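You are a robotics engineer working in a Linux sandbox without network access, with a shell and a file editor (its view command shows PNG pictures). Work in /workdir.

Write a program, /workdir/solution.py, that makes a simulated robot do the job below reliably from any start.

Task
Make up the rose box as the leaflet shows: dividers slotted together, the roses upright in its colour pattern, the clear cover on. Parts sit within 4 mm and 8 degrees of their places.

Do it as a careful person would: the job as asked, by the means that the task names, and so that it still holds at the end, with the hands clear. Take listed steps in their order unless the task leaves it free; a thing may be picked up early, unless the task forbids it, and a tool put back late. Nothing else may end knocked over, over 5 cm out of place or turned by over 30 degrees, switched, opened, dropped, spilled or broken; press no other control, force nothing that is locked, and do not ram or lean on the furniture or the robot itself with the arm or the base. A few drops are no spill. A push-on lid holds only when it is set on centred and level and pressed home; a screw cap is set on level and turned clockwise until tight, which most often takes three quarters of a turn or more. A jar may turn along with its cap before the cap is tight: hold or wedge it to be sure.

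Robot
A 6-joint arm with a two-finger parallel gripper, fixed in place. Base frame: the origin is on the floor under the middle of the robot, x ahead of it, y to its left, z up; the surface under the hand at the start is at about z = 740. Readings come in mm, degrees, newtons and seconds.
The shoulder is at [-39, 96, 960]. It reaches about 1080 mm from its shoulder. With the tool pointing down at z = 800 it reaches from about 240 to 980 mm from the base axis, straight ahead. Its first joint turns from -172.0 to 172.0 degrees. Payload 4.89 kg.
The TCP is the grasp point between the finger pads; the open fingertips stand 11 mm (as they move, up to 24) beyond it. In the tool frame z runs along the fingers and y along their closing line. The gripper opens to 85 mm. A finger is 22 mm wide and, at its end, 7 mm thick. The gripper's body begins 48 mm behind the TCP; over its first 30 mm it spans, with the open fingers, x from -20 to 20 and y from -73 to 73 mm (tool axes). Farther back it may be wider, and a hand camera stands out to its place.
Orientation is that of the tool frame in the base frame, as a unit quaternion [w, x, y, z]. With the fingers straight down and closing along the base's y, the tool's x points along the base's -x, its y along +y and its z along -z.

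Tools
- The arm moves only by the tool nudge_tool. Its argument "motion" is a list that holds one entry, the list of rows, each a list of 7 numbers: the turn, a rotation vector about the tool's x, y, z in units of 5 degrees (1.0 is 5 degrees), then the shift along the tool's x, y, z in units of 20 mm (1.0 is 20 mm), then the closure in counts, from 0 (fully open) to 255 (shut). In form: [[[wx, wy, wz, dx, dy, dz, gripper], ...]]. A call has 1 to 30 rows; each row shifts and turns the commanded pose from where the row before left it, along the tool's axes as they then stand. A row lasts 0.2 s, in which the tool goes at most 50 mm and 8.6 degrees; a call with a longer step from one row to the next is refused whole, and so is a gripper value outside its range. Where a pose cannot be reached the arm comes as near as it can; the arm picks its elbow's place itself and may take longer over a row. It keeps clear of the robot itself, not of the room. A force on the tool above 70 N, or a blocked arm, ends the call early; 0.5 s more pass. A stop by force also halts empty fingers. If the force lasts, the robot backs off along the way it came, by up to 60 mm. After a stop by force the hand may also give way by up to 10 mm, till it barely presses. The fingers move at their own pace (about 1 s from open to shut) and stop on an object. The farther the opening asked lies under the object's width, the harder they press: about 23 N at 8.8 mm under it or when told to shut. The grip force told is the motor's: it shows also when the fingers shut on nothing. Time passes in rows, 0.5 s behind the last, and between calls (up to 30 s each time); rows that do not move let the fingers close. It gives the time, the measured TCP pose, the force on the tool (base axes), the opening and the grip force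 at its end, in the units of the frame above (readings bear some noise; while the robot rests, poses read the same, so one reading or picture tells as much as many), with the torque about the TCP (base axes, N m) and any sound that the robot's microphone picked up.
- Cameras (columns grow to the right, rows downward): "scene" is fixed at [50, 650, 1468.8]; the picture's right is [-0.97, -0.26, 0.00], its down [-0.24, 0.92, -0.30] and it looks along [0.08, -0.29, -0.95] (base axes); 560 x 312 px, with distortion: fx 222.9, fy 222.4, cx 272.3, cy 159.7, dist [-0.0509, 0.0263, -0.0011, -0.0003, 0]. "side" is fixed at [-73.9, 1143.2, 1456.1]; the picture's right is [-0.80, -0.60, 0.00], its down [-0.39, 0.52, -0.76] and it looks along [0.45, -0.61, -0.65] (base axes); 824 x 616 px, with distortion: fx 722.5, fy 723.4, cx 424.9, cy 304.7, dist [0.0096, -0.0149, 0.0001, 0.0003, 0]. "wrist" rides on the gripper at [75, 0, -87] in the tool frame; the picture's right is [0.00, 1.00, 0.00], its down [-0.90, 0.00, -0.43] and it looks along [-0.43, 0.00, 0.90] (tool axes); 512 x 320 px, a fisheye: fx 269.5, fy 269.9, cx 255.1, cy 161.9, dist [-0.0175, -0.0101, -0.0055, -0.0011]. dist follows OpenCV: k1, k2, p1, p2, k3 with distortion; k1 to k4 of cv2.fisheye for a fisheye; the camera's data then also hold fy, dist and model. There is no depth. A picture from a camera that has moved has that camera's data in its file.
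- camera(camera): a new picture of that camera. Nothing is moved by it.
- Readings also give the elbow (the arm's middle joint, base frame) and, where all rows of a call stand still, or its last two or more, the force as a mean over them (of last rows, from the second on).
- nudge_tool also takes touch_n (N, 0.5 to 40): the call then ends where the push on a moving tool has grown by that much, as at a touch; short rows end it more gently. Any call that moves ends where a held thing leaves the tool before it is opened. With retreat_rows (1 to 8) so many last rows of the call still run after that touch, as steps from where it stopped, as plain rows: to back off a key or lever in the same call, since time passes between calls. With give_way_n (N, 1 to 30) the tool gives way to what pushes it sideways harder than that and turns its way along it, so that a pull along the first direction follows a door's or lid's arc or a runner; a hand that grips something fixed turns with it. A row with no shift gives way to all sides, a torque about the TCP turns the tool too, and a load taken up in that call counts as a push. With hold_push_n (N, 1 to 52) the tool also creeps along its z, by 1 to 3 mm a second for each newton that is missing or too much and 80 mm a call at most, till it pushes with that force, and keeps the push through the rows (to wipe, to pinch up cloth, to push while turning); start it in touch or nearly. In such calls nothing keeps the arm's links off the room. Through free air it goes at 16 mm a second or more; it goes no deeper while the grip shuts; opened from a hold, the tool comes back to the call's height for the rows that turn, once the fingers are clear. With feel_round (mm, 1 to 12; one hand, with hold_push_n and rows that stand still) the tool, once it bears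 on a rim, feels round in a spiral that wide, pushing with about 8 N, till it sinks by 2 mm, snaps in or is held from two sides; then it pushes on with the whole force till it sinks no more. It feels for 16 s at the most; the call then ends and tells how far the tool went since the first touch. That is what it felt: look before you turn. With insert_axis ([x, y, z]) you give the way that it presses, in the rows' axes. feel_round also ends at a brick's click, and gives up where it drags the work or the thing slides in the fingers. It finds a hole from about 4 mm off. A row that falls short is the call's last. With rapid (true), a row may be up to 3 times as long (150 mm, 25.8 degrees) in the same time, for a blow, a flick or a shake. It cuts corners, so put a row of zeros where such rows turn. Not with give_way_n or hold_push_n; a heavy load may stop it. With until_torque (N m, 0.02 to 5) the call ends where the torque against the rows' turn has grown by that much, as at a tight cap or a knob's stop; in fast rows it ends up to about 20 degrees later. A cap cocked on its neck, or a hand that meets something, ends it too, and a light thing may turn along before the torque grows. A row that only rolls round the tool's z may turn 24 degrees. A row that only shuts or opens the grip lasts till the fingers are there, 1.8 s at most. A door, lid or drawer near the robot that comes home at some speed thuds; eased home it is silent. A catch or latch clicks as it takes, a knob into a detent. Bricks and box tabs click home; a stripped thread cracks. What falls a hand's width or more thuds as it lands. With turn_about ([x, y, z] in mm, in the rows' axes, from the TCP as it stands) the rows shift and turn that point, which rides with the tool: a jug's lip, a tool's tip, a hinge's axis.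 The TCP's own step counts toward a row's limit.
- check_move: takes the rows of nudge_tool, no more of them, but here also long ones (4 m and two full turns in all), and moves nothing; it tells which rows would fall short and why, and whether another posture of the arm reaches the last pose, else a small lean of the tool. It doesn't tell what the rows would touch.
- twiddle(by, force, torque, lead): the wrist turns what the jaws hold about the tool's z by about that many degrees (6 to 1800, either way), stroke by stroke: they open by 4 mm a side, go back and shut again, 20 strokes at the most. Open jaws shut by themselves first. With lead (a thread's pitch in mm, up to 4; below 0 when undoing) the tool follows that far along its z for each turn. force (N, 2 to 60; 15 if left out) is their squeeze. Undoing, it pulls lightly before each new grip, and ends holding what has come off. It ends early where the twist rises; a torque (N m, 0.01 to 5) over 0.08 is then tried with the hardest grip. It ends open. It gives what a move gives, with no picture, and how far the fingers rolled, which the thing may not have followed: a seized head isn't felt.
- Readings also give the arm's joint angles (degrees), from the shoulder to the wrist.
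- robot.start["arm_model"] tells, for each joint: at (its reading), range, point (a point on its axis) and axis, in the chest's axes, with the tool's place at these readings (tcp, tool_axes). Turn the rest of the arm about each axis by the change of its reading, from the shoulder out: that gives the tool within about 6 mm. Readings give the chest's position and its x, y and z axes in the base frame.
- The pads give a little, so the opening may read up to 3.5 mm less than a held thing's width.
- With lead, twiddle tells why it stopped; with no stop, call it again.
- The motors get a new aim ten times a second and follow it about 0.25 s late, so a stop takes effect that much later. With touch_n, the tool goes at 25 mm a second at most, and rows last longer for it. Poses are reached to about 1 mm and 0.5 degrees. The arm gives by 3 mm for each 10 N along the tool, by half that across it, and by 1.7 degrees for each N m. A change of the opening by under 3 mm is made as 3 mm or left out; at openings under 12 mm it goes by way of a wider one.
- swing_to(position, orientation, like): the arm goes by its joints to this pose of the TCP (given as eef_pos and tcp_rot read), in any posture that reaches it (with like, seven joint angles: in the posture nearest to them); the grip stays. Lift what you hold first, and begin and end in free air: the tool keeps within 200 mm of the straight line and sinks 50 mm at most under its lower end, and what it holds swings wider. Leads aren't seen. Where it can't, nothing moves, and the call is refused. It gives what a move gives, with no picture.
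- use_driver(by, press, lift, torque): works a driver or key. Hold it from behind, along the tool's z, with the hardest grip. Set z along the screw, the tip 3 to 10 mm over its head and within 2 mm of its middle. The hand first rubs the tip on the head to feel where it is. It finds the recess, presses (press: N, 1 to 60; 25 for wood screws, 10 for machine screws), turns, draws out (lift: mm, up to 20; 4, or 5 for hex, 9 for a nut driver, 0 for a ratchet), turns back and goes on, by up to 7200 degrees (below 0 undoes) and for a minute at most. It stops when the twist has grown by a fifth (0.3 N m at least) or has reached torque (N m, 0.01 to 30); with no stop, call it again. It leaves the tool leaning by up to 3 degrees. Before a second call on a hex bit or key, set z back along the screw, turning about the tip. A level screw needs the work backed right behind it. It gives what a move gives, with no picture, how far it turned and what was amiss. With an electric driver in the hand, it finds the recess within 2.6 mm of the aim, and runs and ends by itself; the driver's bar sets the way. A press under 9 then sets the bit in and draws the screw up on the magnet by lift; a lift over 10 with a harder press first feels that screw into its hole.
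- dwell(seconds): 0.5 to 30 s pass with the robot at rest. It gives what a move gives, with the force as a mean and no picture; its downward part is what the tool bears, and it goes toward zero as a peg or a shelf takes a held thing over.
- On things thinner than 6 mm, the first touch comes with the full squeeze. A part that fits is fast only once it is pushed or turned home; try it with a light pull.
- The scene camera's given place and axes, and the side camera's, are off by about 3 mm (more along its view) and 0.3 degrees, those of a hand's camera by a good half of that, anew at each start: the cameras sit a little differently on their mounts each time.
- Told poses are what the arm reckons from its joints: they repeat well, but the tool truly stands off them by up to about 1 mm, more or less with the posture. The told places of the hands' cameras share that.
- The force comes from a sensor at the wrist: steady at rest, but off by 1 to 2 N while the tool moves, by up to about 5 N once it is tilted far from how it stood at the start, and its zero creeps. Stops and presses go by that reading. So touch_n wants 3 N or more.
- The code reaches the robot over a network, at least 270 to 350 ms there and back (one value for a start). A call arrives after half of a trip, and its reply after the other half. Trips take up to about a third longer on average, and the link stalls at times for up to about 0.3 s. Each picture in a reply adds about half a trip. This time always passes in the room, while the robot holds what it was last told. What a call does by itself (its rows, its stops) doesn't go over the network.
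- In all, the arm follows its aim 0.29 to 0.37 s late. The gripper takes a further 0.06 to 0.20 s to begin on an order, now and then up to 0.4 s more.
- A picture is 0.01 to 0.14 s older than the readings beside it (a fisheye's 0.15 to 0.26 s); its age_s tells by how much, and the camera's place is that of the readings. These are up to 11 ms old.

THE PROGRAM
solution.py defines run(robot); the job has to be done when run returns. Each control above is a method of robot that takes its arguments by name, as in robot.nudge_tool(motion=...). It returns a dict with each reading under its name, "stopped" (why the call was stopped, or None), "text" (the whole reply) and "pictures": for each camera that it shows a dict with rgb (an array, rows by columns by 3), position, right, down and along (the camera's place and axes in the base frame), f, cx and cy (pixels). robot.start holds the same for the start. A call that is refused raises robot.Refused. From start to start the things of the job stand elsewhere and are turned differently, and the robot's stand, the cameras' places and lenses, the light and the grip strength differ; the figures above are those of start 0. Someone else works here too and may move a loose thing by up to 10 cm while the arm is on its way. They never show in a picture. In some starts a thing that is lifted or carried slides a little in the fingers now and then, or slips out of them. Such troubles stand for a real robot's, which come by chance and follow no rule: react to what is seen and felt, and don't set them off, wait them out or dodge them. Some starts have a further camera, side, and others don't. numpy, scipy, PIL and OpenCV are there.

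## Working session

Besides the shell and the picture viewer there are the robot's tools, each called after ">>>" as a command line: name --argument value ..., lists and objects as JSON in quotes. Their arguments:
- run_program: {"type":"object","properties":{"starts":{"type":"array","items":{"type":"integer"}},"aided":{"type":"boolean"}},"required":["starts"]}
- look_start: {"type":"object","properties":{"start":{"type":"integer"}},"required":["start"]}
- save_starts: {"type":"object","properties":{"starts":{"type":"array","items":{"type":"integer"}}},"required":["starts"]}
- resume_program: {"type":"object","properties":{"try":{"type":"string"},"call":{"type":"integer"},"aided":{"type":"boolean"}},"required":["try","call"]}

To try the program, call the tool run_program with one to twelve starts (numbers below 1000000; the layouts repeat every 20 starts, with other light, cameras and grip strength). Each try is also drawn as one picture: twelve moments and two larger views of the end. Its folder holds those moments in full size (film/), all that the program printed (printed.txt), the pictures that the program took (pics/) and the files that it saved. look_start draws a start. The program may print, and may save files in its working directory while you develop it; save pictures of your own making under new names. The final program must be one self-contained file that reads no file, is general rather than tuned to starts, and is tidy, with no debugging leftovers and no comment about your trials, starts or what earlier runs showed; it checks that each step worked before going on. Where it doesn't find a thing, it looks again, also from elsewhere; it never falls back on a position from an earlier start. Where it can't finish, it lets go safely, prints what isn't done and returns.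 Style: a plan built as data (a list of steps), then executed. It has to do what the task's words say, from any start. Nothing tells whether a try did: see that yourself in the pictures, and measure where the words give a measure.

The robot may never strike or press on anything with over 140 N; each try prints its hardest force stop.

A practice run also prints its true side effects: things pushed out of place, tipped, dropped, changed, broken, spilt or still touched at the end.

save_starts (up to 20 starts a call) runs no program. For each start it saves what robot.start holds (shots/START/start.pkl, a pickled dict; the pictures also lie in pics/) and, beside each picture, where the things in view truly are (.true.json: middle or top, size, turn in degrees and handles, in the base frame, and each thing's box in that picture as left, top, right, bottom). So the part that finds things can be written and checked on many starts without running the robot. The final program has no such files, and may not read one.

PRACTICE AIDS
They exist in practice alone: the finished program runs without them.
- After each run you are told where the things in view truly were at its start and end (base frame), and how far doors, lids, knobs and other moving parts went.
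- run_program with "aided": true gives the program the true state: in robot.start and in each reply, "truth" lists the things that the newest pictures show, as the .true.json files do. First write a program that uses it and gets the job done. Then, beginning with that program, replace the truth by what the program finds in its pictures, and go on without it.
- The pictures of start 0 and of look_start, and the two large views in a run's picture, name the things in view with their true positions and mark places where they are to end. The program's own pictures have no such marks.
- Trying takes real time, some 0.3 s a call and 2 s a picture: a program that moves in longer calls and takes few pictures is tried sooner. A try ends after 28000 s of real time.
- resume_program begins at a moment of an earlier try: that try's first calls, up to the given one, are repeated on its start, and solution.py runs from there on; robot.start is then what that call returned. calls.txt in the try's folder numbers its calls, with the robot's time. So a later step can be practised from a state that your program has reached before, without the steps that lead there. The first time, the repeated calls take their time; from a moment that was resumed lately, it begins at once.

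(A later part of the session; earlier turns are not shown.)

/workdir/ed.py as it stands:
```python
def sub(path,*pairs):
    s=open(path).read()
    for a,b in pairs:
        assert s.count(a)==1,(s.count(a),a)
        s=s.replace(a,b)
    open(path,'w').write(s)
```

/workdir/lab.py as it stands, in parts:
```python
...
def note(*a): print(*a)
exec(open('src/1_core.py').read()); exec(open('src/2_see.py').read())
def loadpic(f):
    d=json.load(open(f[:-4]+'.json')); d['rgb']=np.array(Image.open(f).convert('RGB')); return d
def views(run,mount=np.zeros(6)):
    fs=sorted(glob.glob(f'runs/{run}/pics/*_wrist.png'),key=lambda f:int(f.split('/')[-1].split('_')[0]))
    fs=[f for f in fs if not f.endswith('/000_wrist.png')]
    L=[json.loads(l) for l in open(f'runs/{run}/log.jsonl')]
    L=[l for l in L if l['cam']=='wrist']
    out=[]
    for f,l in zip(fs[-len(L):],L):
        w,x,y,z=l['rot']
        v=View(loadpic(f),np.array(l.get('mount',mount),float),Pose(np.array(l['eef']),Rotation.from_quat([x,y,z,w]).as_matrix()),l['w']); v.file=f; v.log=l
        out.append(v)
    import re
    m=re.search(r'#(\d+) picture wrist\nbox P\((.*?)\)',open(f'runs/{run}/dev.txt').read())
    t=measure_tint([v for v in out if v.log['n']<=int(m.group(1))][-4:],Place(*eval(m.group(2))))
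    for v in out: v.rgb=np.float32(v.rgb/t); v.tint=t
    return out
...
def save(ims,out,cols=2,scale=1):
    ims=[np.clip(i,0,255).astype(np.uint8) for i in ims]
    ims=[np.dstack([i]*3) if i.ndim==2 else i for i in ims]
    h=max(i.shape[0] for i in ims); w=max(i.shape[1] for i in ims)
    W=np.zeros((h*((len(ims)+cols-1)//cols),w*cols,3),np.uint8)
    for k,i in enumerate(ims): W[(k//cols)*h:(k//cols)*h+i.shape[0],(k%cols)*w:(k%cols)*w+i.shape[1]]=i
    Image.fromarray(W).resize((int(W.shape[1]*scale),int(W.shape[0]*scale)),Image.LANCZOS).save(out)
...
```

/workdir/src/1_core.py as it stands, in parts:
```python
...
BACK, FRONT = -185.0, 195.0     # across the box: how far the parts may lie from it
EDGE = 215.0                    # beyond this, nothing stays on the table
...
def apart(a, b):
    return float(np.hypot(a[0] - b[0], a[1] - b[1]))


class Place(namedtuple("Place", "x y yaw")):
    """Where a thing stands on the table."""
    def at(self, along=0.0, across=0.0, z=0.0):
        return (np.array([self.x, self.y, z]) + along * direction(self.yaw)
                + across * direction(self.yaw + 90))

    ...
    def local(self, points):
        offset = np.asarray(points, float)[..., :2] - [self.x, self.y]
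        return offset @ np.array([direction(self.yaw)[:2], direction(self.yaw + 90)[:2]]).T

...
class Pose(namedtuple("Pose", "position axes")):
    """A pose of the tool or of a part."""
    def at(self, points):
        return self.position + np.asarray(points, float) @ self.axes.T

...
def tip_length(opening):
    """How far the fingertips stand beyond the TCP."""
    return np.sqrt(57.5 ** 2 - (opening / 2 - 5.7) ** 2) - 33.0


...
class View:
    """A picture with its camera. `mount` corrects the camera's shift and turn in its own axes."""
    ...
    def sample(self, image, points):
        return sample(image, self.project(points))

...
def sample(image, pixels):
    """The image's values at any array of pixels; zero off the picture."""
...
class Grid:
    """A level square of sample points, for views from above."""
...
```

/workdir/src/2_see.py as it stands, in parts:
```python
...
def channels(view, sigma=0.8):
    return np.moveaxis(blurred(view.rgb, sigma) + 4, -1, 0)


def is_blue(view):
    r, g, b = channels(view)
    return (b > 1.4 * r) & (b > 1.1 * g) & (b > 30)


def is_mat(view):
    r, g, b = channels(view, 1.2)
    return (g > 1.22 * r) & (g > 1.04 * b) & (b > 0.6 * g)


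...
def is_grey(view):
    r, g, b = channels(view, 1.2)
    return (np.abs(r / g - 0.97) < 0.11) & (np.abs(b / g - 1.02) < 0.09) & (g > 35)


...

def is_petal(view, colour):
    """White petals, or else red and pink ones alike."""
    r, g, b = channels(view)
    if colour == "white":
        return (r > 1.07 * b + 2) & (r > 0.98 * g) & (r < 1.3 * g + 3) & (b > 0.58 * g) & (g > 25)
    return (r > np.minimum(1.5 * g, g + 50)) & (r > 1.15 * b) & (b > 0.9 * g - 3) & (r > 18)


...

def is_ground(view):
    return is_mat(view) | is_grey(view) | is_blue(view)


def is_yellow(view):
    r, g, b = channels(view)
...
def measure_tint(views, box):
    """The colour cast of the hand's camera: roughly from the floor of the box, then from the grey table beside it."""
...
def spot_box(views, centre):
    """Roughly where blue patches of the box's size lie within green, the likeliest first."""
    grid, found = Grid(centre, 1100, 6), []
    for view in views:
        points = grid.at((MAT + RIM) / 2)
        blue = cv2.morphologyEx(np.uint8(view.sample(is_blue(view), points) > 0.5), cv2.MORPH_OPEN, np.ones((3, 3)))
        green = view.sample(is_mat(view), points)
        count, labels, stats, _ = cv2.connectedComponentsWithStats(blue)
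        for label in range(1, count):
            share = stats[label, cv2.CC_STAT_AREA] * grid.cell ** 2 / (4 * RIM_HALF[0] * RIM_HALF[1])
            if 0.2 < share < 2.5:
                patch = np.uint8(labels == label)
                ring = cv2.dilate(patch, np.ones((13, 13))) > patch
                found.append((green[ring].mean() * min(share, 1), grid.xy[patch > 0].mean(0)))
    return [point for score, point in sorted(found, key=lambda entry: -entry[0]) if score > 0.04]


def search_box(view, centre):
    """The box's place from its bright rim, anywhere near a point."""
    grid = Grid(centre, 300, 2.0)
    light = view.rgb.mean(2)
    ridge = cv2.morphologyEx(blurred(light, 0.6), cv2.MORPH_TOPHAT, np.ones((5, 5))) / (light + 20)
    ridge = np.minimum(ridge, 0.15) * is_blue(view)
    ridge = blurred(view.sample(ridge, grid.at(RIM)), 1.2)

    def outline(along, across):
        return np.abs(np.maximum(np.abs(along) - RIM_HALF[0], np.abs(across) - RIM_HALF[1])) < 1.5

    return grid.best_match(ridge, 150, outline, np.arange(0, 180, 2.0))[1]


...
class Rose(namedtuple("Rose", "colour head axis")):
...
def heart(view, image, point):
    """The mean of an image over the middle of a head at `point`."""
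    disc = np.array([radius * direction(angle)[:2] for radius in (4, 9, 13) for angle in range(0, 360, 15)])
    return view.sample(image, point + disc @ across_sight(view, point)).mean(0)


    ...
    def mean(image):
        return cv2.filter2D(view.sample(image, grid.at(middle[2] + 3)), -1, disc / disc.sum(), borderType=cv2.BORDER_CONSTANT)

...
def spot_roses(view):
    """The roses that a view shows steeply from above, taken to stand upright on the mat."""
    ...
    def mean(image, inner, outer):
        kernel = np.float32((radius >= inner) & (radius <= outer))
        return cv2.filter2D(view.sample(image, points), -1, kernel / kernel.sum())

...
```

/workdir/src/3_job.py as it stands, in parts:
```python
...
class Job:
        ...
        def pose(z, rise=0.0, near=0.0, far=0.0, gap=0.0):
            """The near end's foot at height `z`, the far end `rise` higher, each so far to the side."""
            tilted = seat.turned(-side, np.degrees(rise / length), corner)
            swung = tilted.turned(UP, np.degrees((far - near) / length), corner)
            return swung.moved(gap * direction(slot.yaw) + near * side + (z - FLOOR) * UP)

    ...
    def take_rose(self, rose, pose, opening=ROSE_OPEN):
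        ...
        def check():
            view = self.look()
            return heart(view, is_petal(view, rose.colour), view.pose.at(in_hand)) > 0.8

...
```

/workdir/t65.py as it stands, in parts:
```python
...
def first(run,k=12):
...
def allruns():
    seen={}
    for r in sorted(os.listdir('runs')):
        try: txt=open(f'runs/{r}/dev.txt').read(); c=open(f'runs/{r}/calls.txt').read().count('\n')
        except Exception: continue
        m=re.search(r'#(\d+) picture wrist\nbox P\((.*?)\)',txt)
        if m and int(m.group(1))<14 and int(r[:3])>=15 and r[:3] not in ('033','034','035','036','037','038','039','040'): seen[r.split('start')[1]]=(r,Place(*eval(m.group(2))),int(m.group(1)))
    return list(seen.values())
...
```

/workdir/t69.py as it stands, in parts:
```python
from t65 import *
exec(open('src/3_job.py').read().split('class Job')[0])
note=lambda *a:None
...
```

View /workdir/o.png

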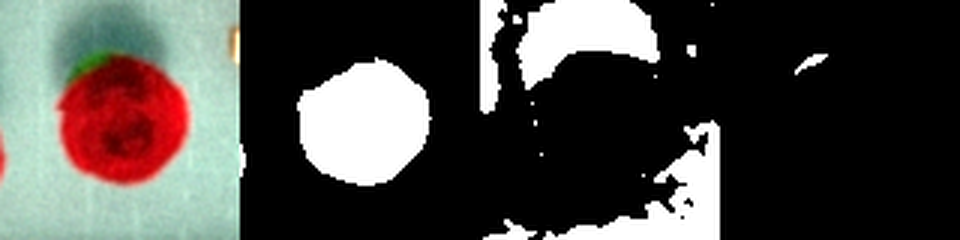

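```bash
cd /workdir && python3 - <<'E'
from ed import sub
sub('src/2_see.py',('''def is_ground(view):
    return is_mat(view) | is_grey(view) | is_blue(view)
''','''def is_ground(view):
    """The box, the table and the mat, also where that glares."""
    r, g, b = channels(view, 1.2)
    return (g > 1.12 * r) & (b > 0.6 * g) | is_grey(view)
'''))
E
cat > t73.py <<'E'
from t65 import *
import lab; lab.note=lambda *a:None
R=allruns()[int(sys.argv[1])::2]
bad=0
for r,box,n in R:
    V=first(r,14); k=[v.log['n'] for v in V].index(n); cal=V[k-3:k+1]; S=V[k+1:k+6]; t=measure_tint(cal,box)
    v=V[k-4]; raw=v.rgb.copy(); out=[]
    for cast in ((1.1,1,0.9),(0.9,1,1.1)):
        v.rgb=np.float32(raw/t*cast); b=search_box(v,box); out.append(round(apart(b,box)))
    for v in S: v.rgb=np.float32(v.rgb/t)
    roses=[]
    for _,rose in sorted([(apart(q.head,v.position),q) for v in S for q in spot_roses(v) if BACK<box.local(q.head)[1]<EDGE],key=lambda e:e[0]):
        if all(apart(rose.head,o.head)>32 for o in roses): roses.append(rose)
    c=Counter(q.colour for q in roses)
    if (c['white'],c['pink'],c['red'])!=(2,6,4) or max(out)>8: print(r,t.round(2),(c['white'],c['pink'],c['red']),out,flush=True)
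print(len(R))
E
(timeout 560 python3 t73.py 0 > a.txt 2>&1 &  timeout 560 python3 t73.py 1 > b.txt 2>&1; wait); cat a.txt b.txt
```

```text
024_start148 [0.98 1.   1.02] (2, 6, 4) [15, 2]
025_start169 [0.95 1.04 1.01] (2, 5, 4) [43, 2]
027_start183 [0.94 1.01 1.05] (3, 6, 4) [41, 0]
028_start201 [0.93 1.   1.07] (2, 6, 4) [9, 6]
030_start225 [0.91 1.01 1.08] (3, 6, 4) [3, 0]
031_start243 [0.96 1.02 1.01] (2, 6, 4) [41, 0]
031_start249 [0.99 1.03 0.97] (2, 5, 4) [4, 2]
041_start265 [0.97 1.01 1.02] (3, 6, 4) [43, 2]
041_start269 [0.94 1.01 1.05] (2, 5, 4) [43, 2]
39
022_start109 [0.92 1.03 1.05] (2, 5, 4) [44, 4]
024_start140 [0.99 1.02 0.98] (3, 6, 4) [43, 2]
024_start143 [0.95 1.   1.05] (2, 6, 4) [43, 2]
024_start149 [0.94 1.   1.05] (2, 5, 4) [2, 2]
027_start182 [0.96 1.03 1.01] (3, 6, 4) [41, 3]
030_start229 [1.02 1.02 0.96] (2, 5, 4) [2, 2]
030_start237 [0.88 1.   1.11] (2, 6, 4) [41, 4]
031_start240 [0.88 1.   1.12] (2, 6, 4) [15, 3]
031_start245 [0.97 1.01 1.02] (2, 6, 4) [13, 2]
38
```

```bash
cd /workdir && python3 - <<'E'
from ed import sub
sub('src/2_see.py',('''def is_blue(view):
    r, g, b = channels(view)
    return (b > 1.4 * r) & (b > 1.1 * g) & (b > 30)
''','''def is_blue(view, least):
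    r, g, b = channels(view)
    return (b > (1 + least) * r) & (b > (1 + least / 4) * g) & (b > 30)
'''),
('''    grid, found = Grid(centre, 1100, 6), []
    for view in views:
''','''    grid, found = Grid(centre, 1100, 6), []
    for view, least in product(views, (0.4, 0.2)):
'''),
('view.sample(is_blue(view), points) > 0.5','view.sample(is_blue(view, least), points) > 0.5'),
('''    return [point for score, point in sorted(found, key=lambda entry: -entry[0]) if score > 0.04]
''','''    points = [point for score, point in sorted(found, key=lambda entry: -entry[0]) if score > 0.04]
    return [point for index, point in enumerate(points) if all(apart(point, other) > 60 for other in points[:index])]
'''),
('np.minimum(ridge, 0.15) * is_blue(view)','np.minimum(ridge, 0.15) * is_blue(view, 0.1)'))
E
cat > t74.py <<'E'
from t65 import *
import lab; lab.note=lambda *a:None
R=allruns()[int(sys.argv[1])::2]
for r,box,n in R:
    V=first(r,8); k=[v.log['n'] for v in V].index(n); cal=V[k-3:k+1]; t=measure_tint(cal,box)
    v=V[k-4]; raw=v.rgb.copy(); out=[]; out2=[]
    P=[View(loadpic(f)) for f in sorted(glob.glob(f'runs/{r}/pics/000_*.png'))]; raws=[p.rgb for p in P]
    for cast in ((1.1,1,0.9),(1,1,1),(0.87,1,1.13)):
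        v.rgb=np.float32(raw/t*cast); b=search_box(v,box); out.append(round(apart(b,box)))
        for p,x in zip(P,raws): p.rgb=np.float32(x*cast)
        c=spot_box(P,np.zeros(3)); out2.append(next((i for i,q in enumerate(c) if apart(q,box)<90),-1))
    if max(out)>8 or any(out2): print(r,len(P),out,out2,flush=True)
print(len(R))
E
(timeout 570 python3 t74.py 0 > a.txt 2>&1 &  timeout 570 python3 t74.py 1 > b.txt 2>&1; wait); cat a.txt b.txt
```

```text
022_start100 3 [3, 2, 2] [0, 0, -1]
022_start108 3 [0, 0, 0] [1, 0, 0]
023_start120 3 [3, 2, 2] [0, 0, -1]
024_start148 3 [3, 2, 2] [0, 0, -1]
024_start151 3 [0, 0, 0] [0, 0, -1]
025_start167 3 [2, 2, 2] [0, 0, -1]
025_start173 3 [2, 2, 2] [0, 0, -1]
027_start183 3 [2, 0, 2] [0, 0, -1]
028_start203 3 [0, 2, 2] [0, 0, -1]
030_start225 3 [2, 0, 0] [0, 0, -1]
030_start230 3 [2, 2, 2] [0, 0, -1]
030_start232 3 [2, 0, 0] [0, 0, -1]
031_start243 3 [0, 0, 0] [0, 0, -1]
041_start269 3 [3, 2, 2] [0, 0, -1]
39
022_start101 3 [4, 2, 2] [0, 0, -1]
022_start107 3 [0, 0, 0] [0, 0, -1]
024_start149 3 [3, 2, 0] [0, 0, -1]
025_start162 3 [3, 2, 2] [0, 0, -1]
025_start174 3 [4, 4, 3] [0, 0, -1]
027_start182 3 [4, 3, 3] [0, 0, -1]
028_start200 3 [3, 3, 3] [0, 0, -1]
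028_start213 3 [3, 3, 2] [0, 0, -1]
030_start223 3 [3, 2, 2] [0, 0, -1]
030_start237 3 [3, 4, 4] [0, 0, -1]
031_start240 3 [3, 3, 3] [0, 0, -1]
031_start245 3 [0, 2, 0] [0, 0, -1]
031_start250 3 [0, 0, 0] [0, 0, 1]
031_start254 3 [0, 0, 0] [0, 0, -1]
041_start263 3 [2, 2, 2] [0, 0, -1]
38
```

```bash
cd /workdir && for s in 261 270; do echo == $s; grep -n -B14 "isn't in the fingers" runs/041_start$s/dev.txt | cut -c1-190 | grep -v "picture" | tail -42; done
```

```text
== 261
889-  in cell (-87.00 -58.00) None
890-   #662 t 1182.30 [864.6, -27.5, 874.7] F [-0.7, 0.1, 0.1] M [0.02, -0.07, 0.01] w 84.80 0.10   
892-   #664 t 1184.30 [804.5, -25.0, 874.8] F [-0.4, 0.1, 0.2] M [0.0, -0.04, 0.02] w 84.80 0.00   
894-  rose red [789.92 -22.47 789.  ] [789.92 -22.56 789.45] 0.08
895-   rose match [789.5  -22.67 788.96] 12.53 -167.04 0.98
896-  grip 0 (1.50 -1.50) 14.91 44.91
897-   #666 t 1187.50 [789.9, -22.3, 848.2] F [-0.7, -0.2, 0.6] M [0.05, -0.08, 0.03] w 52.00 0.10   
898-   #667 t 1190.10 [789.7, -22.6, 809.5] F [-0.6, 0.2, 0.4] M [-0.02, -0.07, 0.03] w 52.00 0.10 {'touch_n': 4}  
899-   #668 t 1191.90 [789.8, -22.6, 809.5] F [-0.3, -0.1, 0.7] M [0.04, -0.04, 0.02] w 40.00 0.10   
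900-   #669 t 1194.10 [789.8, -22.6, 809.6] F [-0.5, 0.0, 0.4] M [0.01, -0.06, 0.02] w 40.00 0.00   
901-   #670 t 1195.70 [789.5, -22.5, 854.8] F [-0.2, 0.0, 0.2] M [0.02, -0.01, 0.02] w 40.00 0.10   
903:SETBACK the part isn't in the fingers
--
1089-  rose red [820.94 211.23 789.  ] [820.99 211.32 794.73] 0.05
1090-   rose match [820.48 211.51 799.01] 3.10 138.07 0.97
1091-  grip 0 (0 0) 44.94 44.94
1092-   #798 t 1393.30 [821.2, 211.2, 854.3] F [-0.1, 0.3, 0.5] M [-0.02, 0.01, 0.03] w 52.40 0.10   
1093-   #799 t 1395.90 [821.3, 211.3, 816.5] F [0.0, 0.1, 0.4] M [-0.01, 0.0, 0.03] w 52.40 0.10 {'touch_n': 4}  
1094-   #800 t 1397.30 [821.3, 211.4, 816.7] F [-0.5, -0.2, 0.7] M [0.04, -0.07, 0.03] w 40.40 1.10   
1095-   #801 t 1399.50 [821.3, 211.4, 816.7] F [-0.5, 0.4, 0.8] M [-0.03, -0.08, 0.03] w 40.80 0.70   
1096-   #802 t 1401.10 [821.1, 211.5, 862.0] F [-0.6, 0.1, -0.1] M [0.03, -0.08, 0.02] w 40.40 1.00   
1098-   #804 t 1403.20 [824.2, 207.3, 882.1] F [-0.5, 0.4, 0.1] M [-0.05, -0.05, 0.03] w 40.80 0.90   
1100-  hover (0.24 -0.02)
1101-   #806 t 1405.40 [824.3, 207.7, 878.7] F [-0.6, -0.2, 0.5] M [0.05, -0.06, 0.02] w 40.40 0.10   
1103:SETBACK the part isn't in the fingers
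== 270
773-   rose match [469.45 376.05 759.51] 81.10 135.37 0.86
774-  stand up 135.37 81.00 ([-6.72  6.63 11.26] [ 0.46 -0.45 -0.77] [-0.7  -0.71  0.  ] 52.00)
775-  free (145.00 P(570.3,101.9,300.13))
776-   #534 t 855.20 [462.8, 382.8, 843.3] F [-0.3, 0.0, 1.0] M [0.11, 0.02, 0.1] w 52.20 0.00   
777-   #535 t 856.40 [462.4, 382.4, 811.0] F [-0.9, -0.1, 1.0] M [0.13, -0.05, 0.15] w 52.20 0.10   
778-   #536 t 858.90 [462.5, 382.6, 773.1] F [-0.3, -0.2, 0.9] M [0.12, 0.0, 0.12] w 52.20 0.00 {'touch_n': 4}  
779-   #537 t 860.50 [462.5, 382.7, 773.3] F [-0.1, -0.2, 0.6] M [0.09, -0.01, 0.12] w 40.30 0.70   
780-   #538 t 862.60 [462.5, 382.6, 773.3] F [-0.7, -0.3, 0.6] M [0.09, -0.06, 0.14] w 40.30 0.60   
781-   #539 t 864.10 [462.7, 382.9, 818.7] F [-1.0, -0.5, 0.3] M [0.12, -0.1, 0.16] w 40.30 0.70   
783-   #541 t 866.00 [462.2, 382.0, 900.0] F [-0.4, -0.4, 0.5] M [0.12, -0.01, 0.11] w 40.30 1.20   
784-   #542 t 873.00 [559.9, 103.2, 879.9] F [-2.6, 1.3, -0.4] M [-0.13, -0.33, -0.03] w 40.30 1.40   
785-   #543 t 874.00 [559.9, 103.5, 860.7] F [-2.7, 0.8, 0.7] M [-0.06, -0.25, 0.05] w 40.30 1.20   
787:SETBACK the part isn't in the fingers
--
896-  rose red [572.59 101.72 789.  ] [572.59 101.71 788.75] 0.01
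897-   rose match [572.55 102.11 789.12] 4.61 124.79 0.98
898-  grip 0 (1.50 -1.50) 15.12 45.12
899-   #612 t 982.80 [572.7, 101.4, 848.1] F [-0.9, 0.5, 0.6] M [-0.07, -0.16, 0.05] w 52.50 0.10   
900-   #613 t 985.30 [572.8, 101.5, 810.9] F [-0.8, 0.1, 0.7] M [0.01, -0.16, 0.04] w 52.50 0.10 {'touch_n': 4}  
901-   #614 t 986.80 [572.8, 101.5, 811.3] F [-1.2, 0.7, 1.3] M [-0.06, -0.2, 0.04] w 39.20 0.80   
902-   #615 t 988.90 [572.8, 101.5, 811.2] F [-1.0, 0.6, 1.2] M [-0.04, -0.19, 0.04] w 39.20 0.30   
903-   #616 t 990.40 [572.7, 101.5, 855.5] F [-1.5, 0.3, 0.4] M [-0.03, -0.24, 0.02] w 39.20 1.00   
905-   #618 t 994.00 [672.5, 57.9, 883.3] F [-1.4, 0.9, 0.6] M [-0.13, -0.23, 0.02] w 39.20 0.40   
907-  hover (0.27 -0.08)
908-   #620 t 995.70 [672.7, 57.9, 880.0] F [-0.6, 0.3, 0.5] M [-0.02, -0.13, 0.03] w 39.20 0.50   
910:SETBACK the part isn't in the fingers
```

```bash
cd /workdir && cat > t75.py <<'E'
from t65 import *
ims=[]
for r,ns in (('041_start261',(805,807)),('041_start270',(540,544,619,621))):
    V={v.log['n']:v for v in first(r,999) if v.log['n'] in ns}
    for n in ns: ims.append(V[n].rgb*1.4)
save(ims,'o.png',2)
E
python3 t75.py
```

```text
(no output)
```

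View /workdir/o.png

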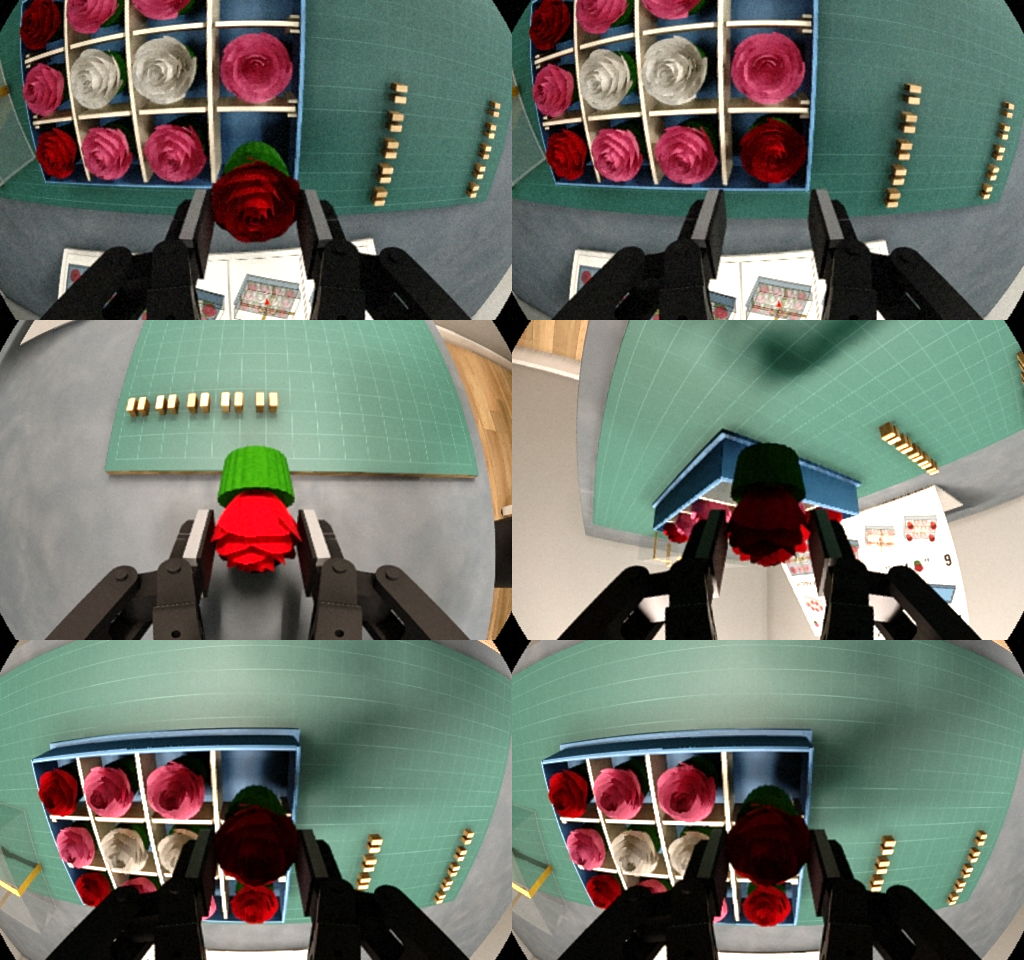

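```bash
cd /workdir && cat > t76.py <<'E'
from t65 import *
import lab; lab.note=lambda *a:None
r='041_start270'; box=Place(777.4,36.7,135.03)
A=first(r,999); t=measure_tint(A[1:5],box); print(t)
V={v.log['n']:v for v in A}
for n,px in ((544,(255,200)),(619,(256,205)),(621,(256,205))):
    v=V[n]; v.rgb=np.float32(v.rgb/t)
    sl=np.s_[px[1]-25:px[1]+25,px[0]-25:px[0]+25]
    print(n,np.percentile(v.rgb[sl].reshape(-1,3),[5,25,50,75],axis=0).round(1).tolist(), is_petal(v,'red')[sl].mean())
    r_,g,b=channels(v); print([(m[sl].mean().round(2)) for m in (r_>1.5*g, r_>1.15*b, b>0.9*g-3, r_>18)])
    fs=np.s_[270:310,130:170]; print('finger',np.percentile(v.rgb[fs].reshape(-1,3),[5,50,95],axis=0).round(1).tolist())
E
python3 t76.py
```

```text
[1.024 1.006 0.97 ]
544 [[8.8, 0.0, 0.0], [15.6, 0.0, 0.0], [24.4, 0.0, 1.0], [28.3, 1.0, 2.1]] 0.8016
[np.float64(1.0), np.float64(1.0), np.float64(1.0), np.float64(0.8)]
finger [[1.0, 0.0, 0.0], [6.8, 6.0, 5.2], [192.4, 181.9, 179.4]]
619 [[8.8, 0.0, 0.0], [14.7, 0.0, 0.0], [18.6, 0.0, 0.0], [23.4, 1.0, 1.0]] 0.8028
[np.float64(1.0), np.float64(1.0), np.float64(1.0), np.float64(0.8)]
finger [[1.0, 0.0, 0.0], [4.9, 4.0, 3.1], [18.6, 15.9, 13.4]]
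621 [[8.8, 0.0, 0.0], [13.7, 0.0, 0.0], [17.6, 0.0, 0.0], [22.5, 1.0, 1.0]] 0.7528
[np.float64(1.0), np.float64(1.0), np.float64(1.0), np.float64(0.75)]
finger [[1.0, 1.0, 0.0], [4.9, 4.0, 3.1], [16.6, 13.0, 12.4]]
```

```bash
cd /workdir && python3 - <<'E'
from ed import sub
sub('src/2_see.py',('''def is_petal(view, colour):''','''def is_petal(view, colour, darkest=18):'''),('(b > 0.9 * g - 3) & (r > 18)','(b > 0.9 * g - 3) & (r > darkest)'))
sub('src/3_job.py',('heart(view, is_petal(view, rose.colour), view.pose.at(in_hand)) > 0.8','heart(view, is_petal(view, rose.colour, darkest=9), view.pose.at(in_hand)) > 0.75'))
E
cat > t77.py <<'E'
from t65 import *
import lab; lab.note=lambda *a:None
R=allruns()[int(sys.argv[1])::2]; ims=[]; N=0
for r,box,n in R:
    fs=sorted(glob.glob(f'runs/{r}/pics/*_wrist.png'),key=lambda f:int(f.split('/')[-1].split('_')[0]))
    fs=[f for f in fs if not f.endswith('/000_wrist.png')]
    L=[json.loads(l) for l in open(f'runs/{r}/log.jsonl')]; L=[l for l in L if l['cam']=='wrist']
    V=first(r,8); k=[v.log['n'] for v in V].index(n); t=measure_tint(V[k-3:k+1],box)
    for f,l in zip(fs[-len(L):],L):
        if 36<l['w']<43:
            w,x,y,z=l['rot']; v=View(loadpic(f),np.zeros(6),Pose(np.array(l['eef']),Rotation.from_quat([x,y,z,w]).as_matrix()),l['w'],t)
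            p=v.pose.at([0,0,tip_length(40)-2]); m=max(heart(v,is_petal(v,c,9),p) for c in ('white','red')); N+=1
            if 0.3<m<0.93: print(r[-3:],l['n'],round(m,2),end='; '); ims.append(v.rgb[120:280,176:336]*1.3)
print(N); 
if ims: save(ims[:24],f'o{int(sys.argv[1])+1}.png',6)
E
(timeout 570 python3 t77.py 0 > a.txt 2>&1 &  timeout 570 python3 t77.py 1 > b.txt 2>&1; wait); cat a.txt b.txt
```

```text
225 318 0.62; 225 319 0.62; 230 724 0.8; 232 236 0.4; 232 237 0.39; 232 290 0.75; 232 291 0.75; 232 326 0.85; 239 321 0.76; 239 322 0.76; 239 411 0.7; 239 412 0.7; 249 347 0.33; 249 348 0.32; 249 607 0.36; 249 608 0.36; 249 732 0.76; 249 733 0.77; 249 826 0.66; 249 827 0.66; 252 213 0.43; 252 214 0.43; 252 472 0.62; 252 473 0.62; 252 602 0.71; 252 603 0.71; 258 289 0.92; 258 410 0.74; 258 411 0.73; 261 187 0.43; 261 188 0.43; 265 319 0.52; 265 320 0.52; 271 287 0.58; 271 288 0.58; 275 165 0.59; 275 166 0.59; 275 332 0.69; 275 333 0.69; 279 199 0.81; 279 200 0.81; 279 528 0.45; 279 529 0.44; 874
223 203 0.49; 223 204 0.49; 223 415 0.34; 223 416 0.34; 231 287 0.42; 231 288 0.42; 231 503 0.39; 231 504 0.39; 237 169 0.58; 237 170 0.58; 237 247 0.8; 237 248 0.79; 237 420 0.9; 240 165 0.3; 240 166 0.3; 240 411 0.78; 240 412 0.78; 240 444 0.45; 240 445 0.45; 245 197 0.79; 245 198 0.79; 245 372 0.53; 245 373 0.54; 245 545 0.31; 245 546 0.3; 250 167 0.6; 250 168 0.6; 254 160 0.84; 254 322 0.84; 254 323 0.84; 254 364 0.62; 254 365 0.62; 266 278 0.33; 266 279 0.32; 270 299 0.51; 270 300 0.52; 270 457 0.88; 270 458 0.89; 272 191 0.45; 272 192 0.45; 272 354 0.78; 272 355 0.78; 276 278 0.49; 276 279 0.49; 276 328 0.46; 276 329 0.46; 669
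```

```bash
cd /workdir && sed -i 's/view.pose.at(in_hand)) > 0.75/view.pose.at(in_hand)) > 0.8/' src/3_job.py && sh build.sh && grep -c INJECT solution.py; cp -r src src_v34
```

```text
0
```

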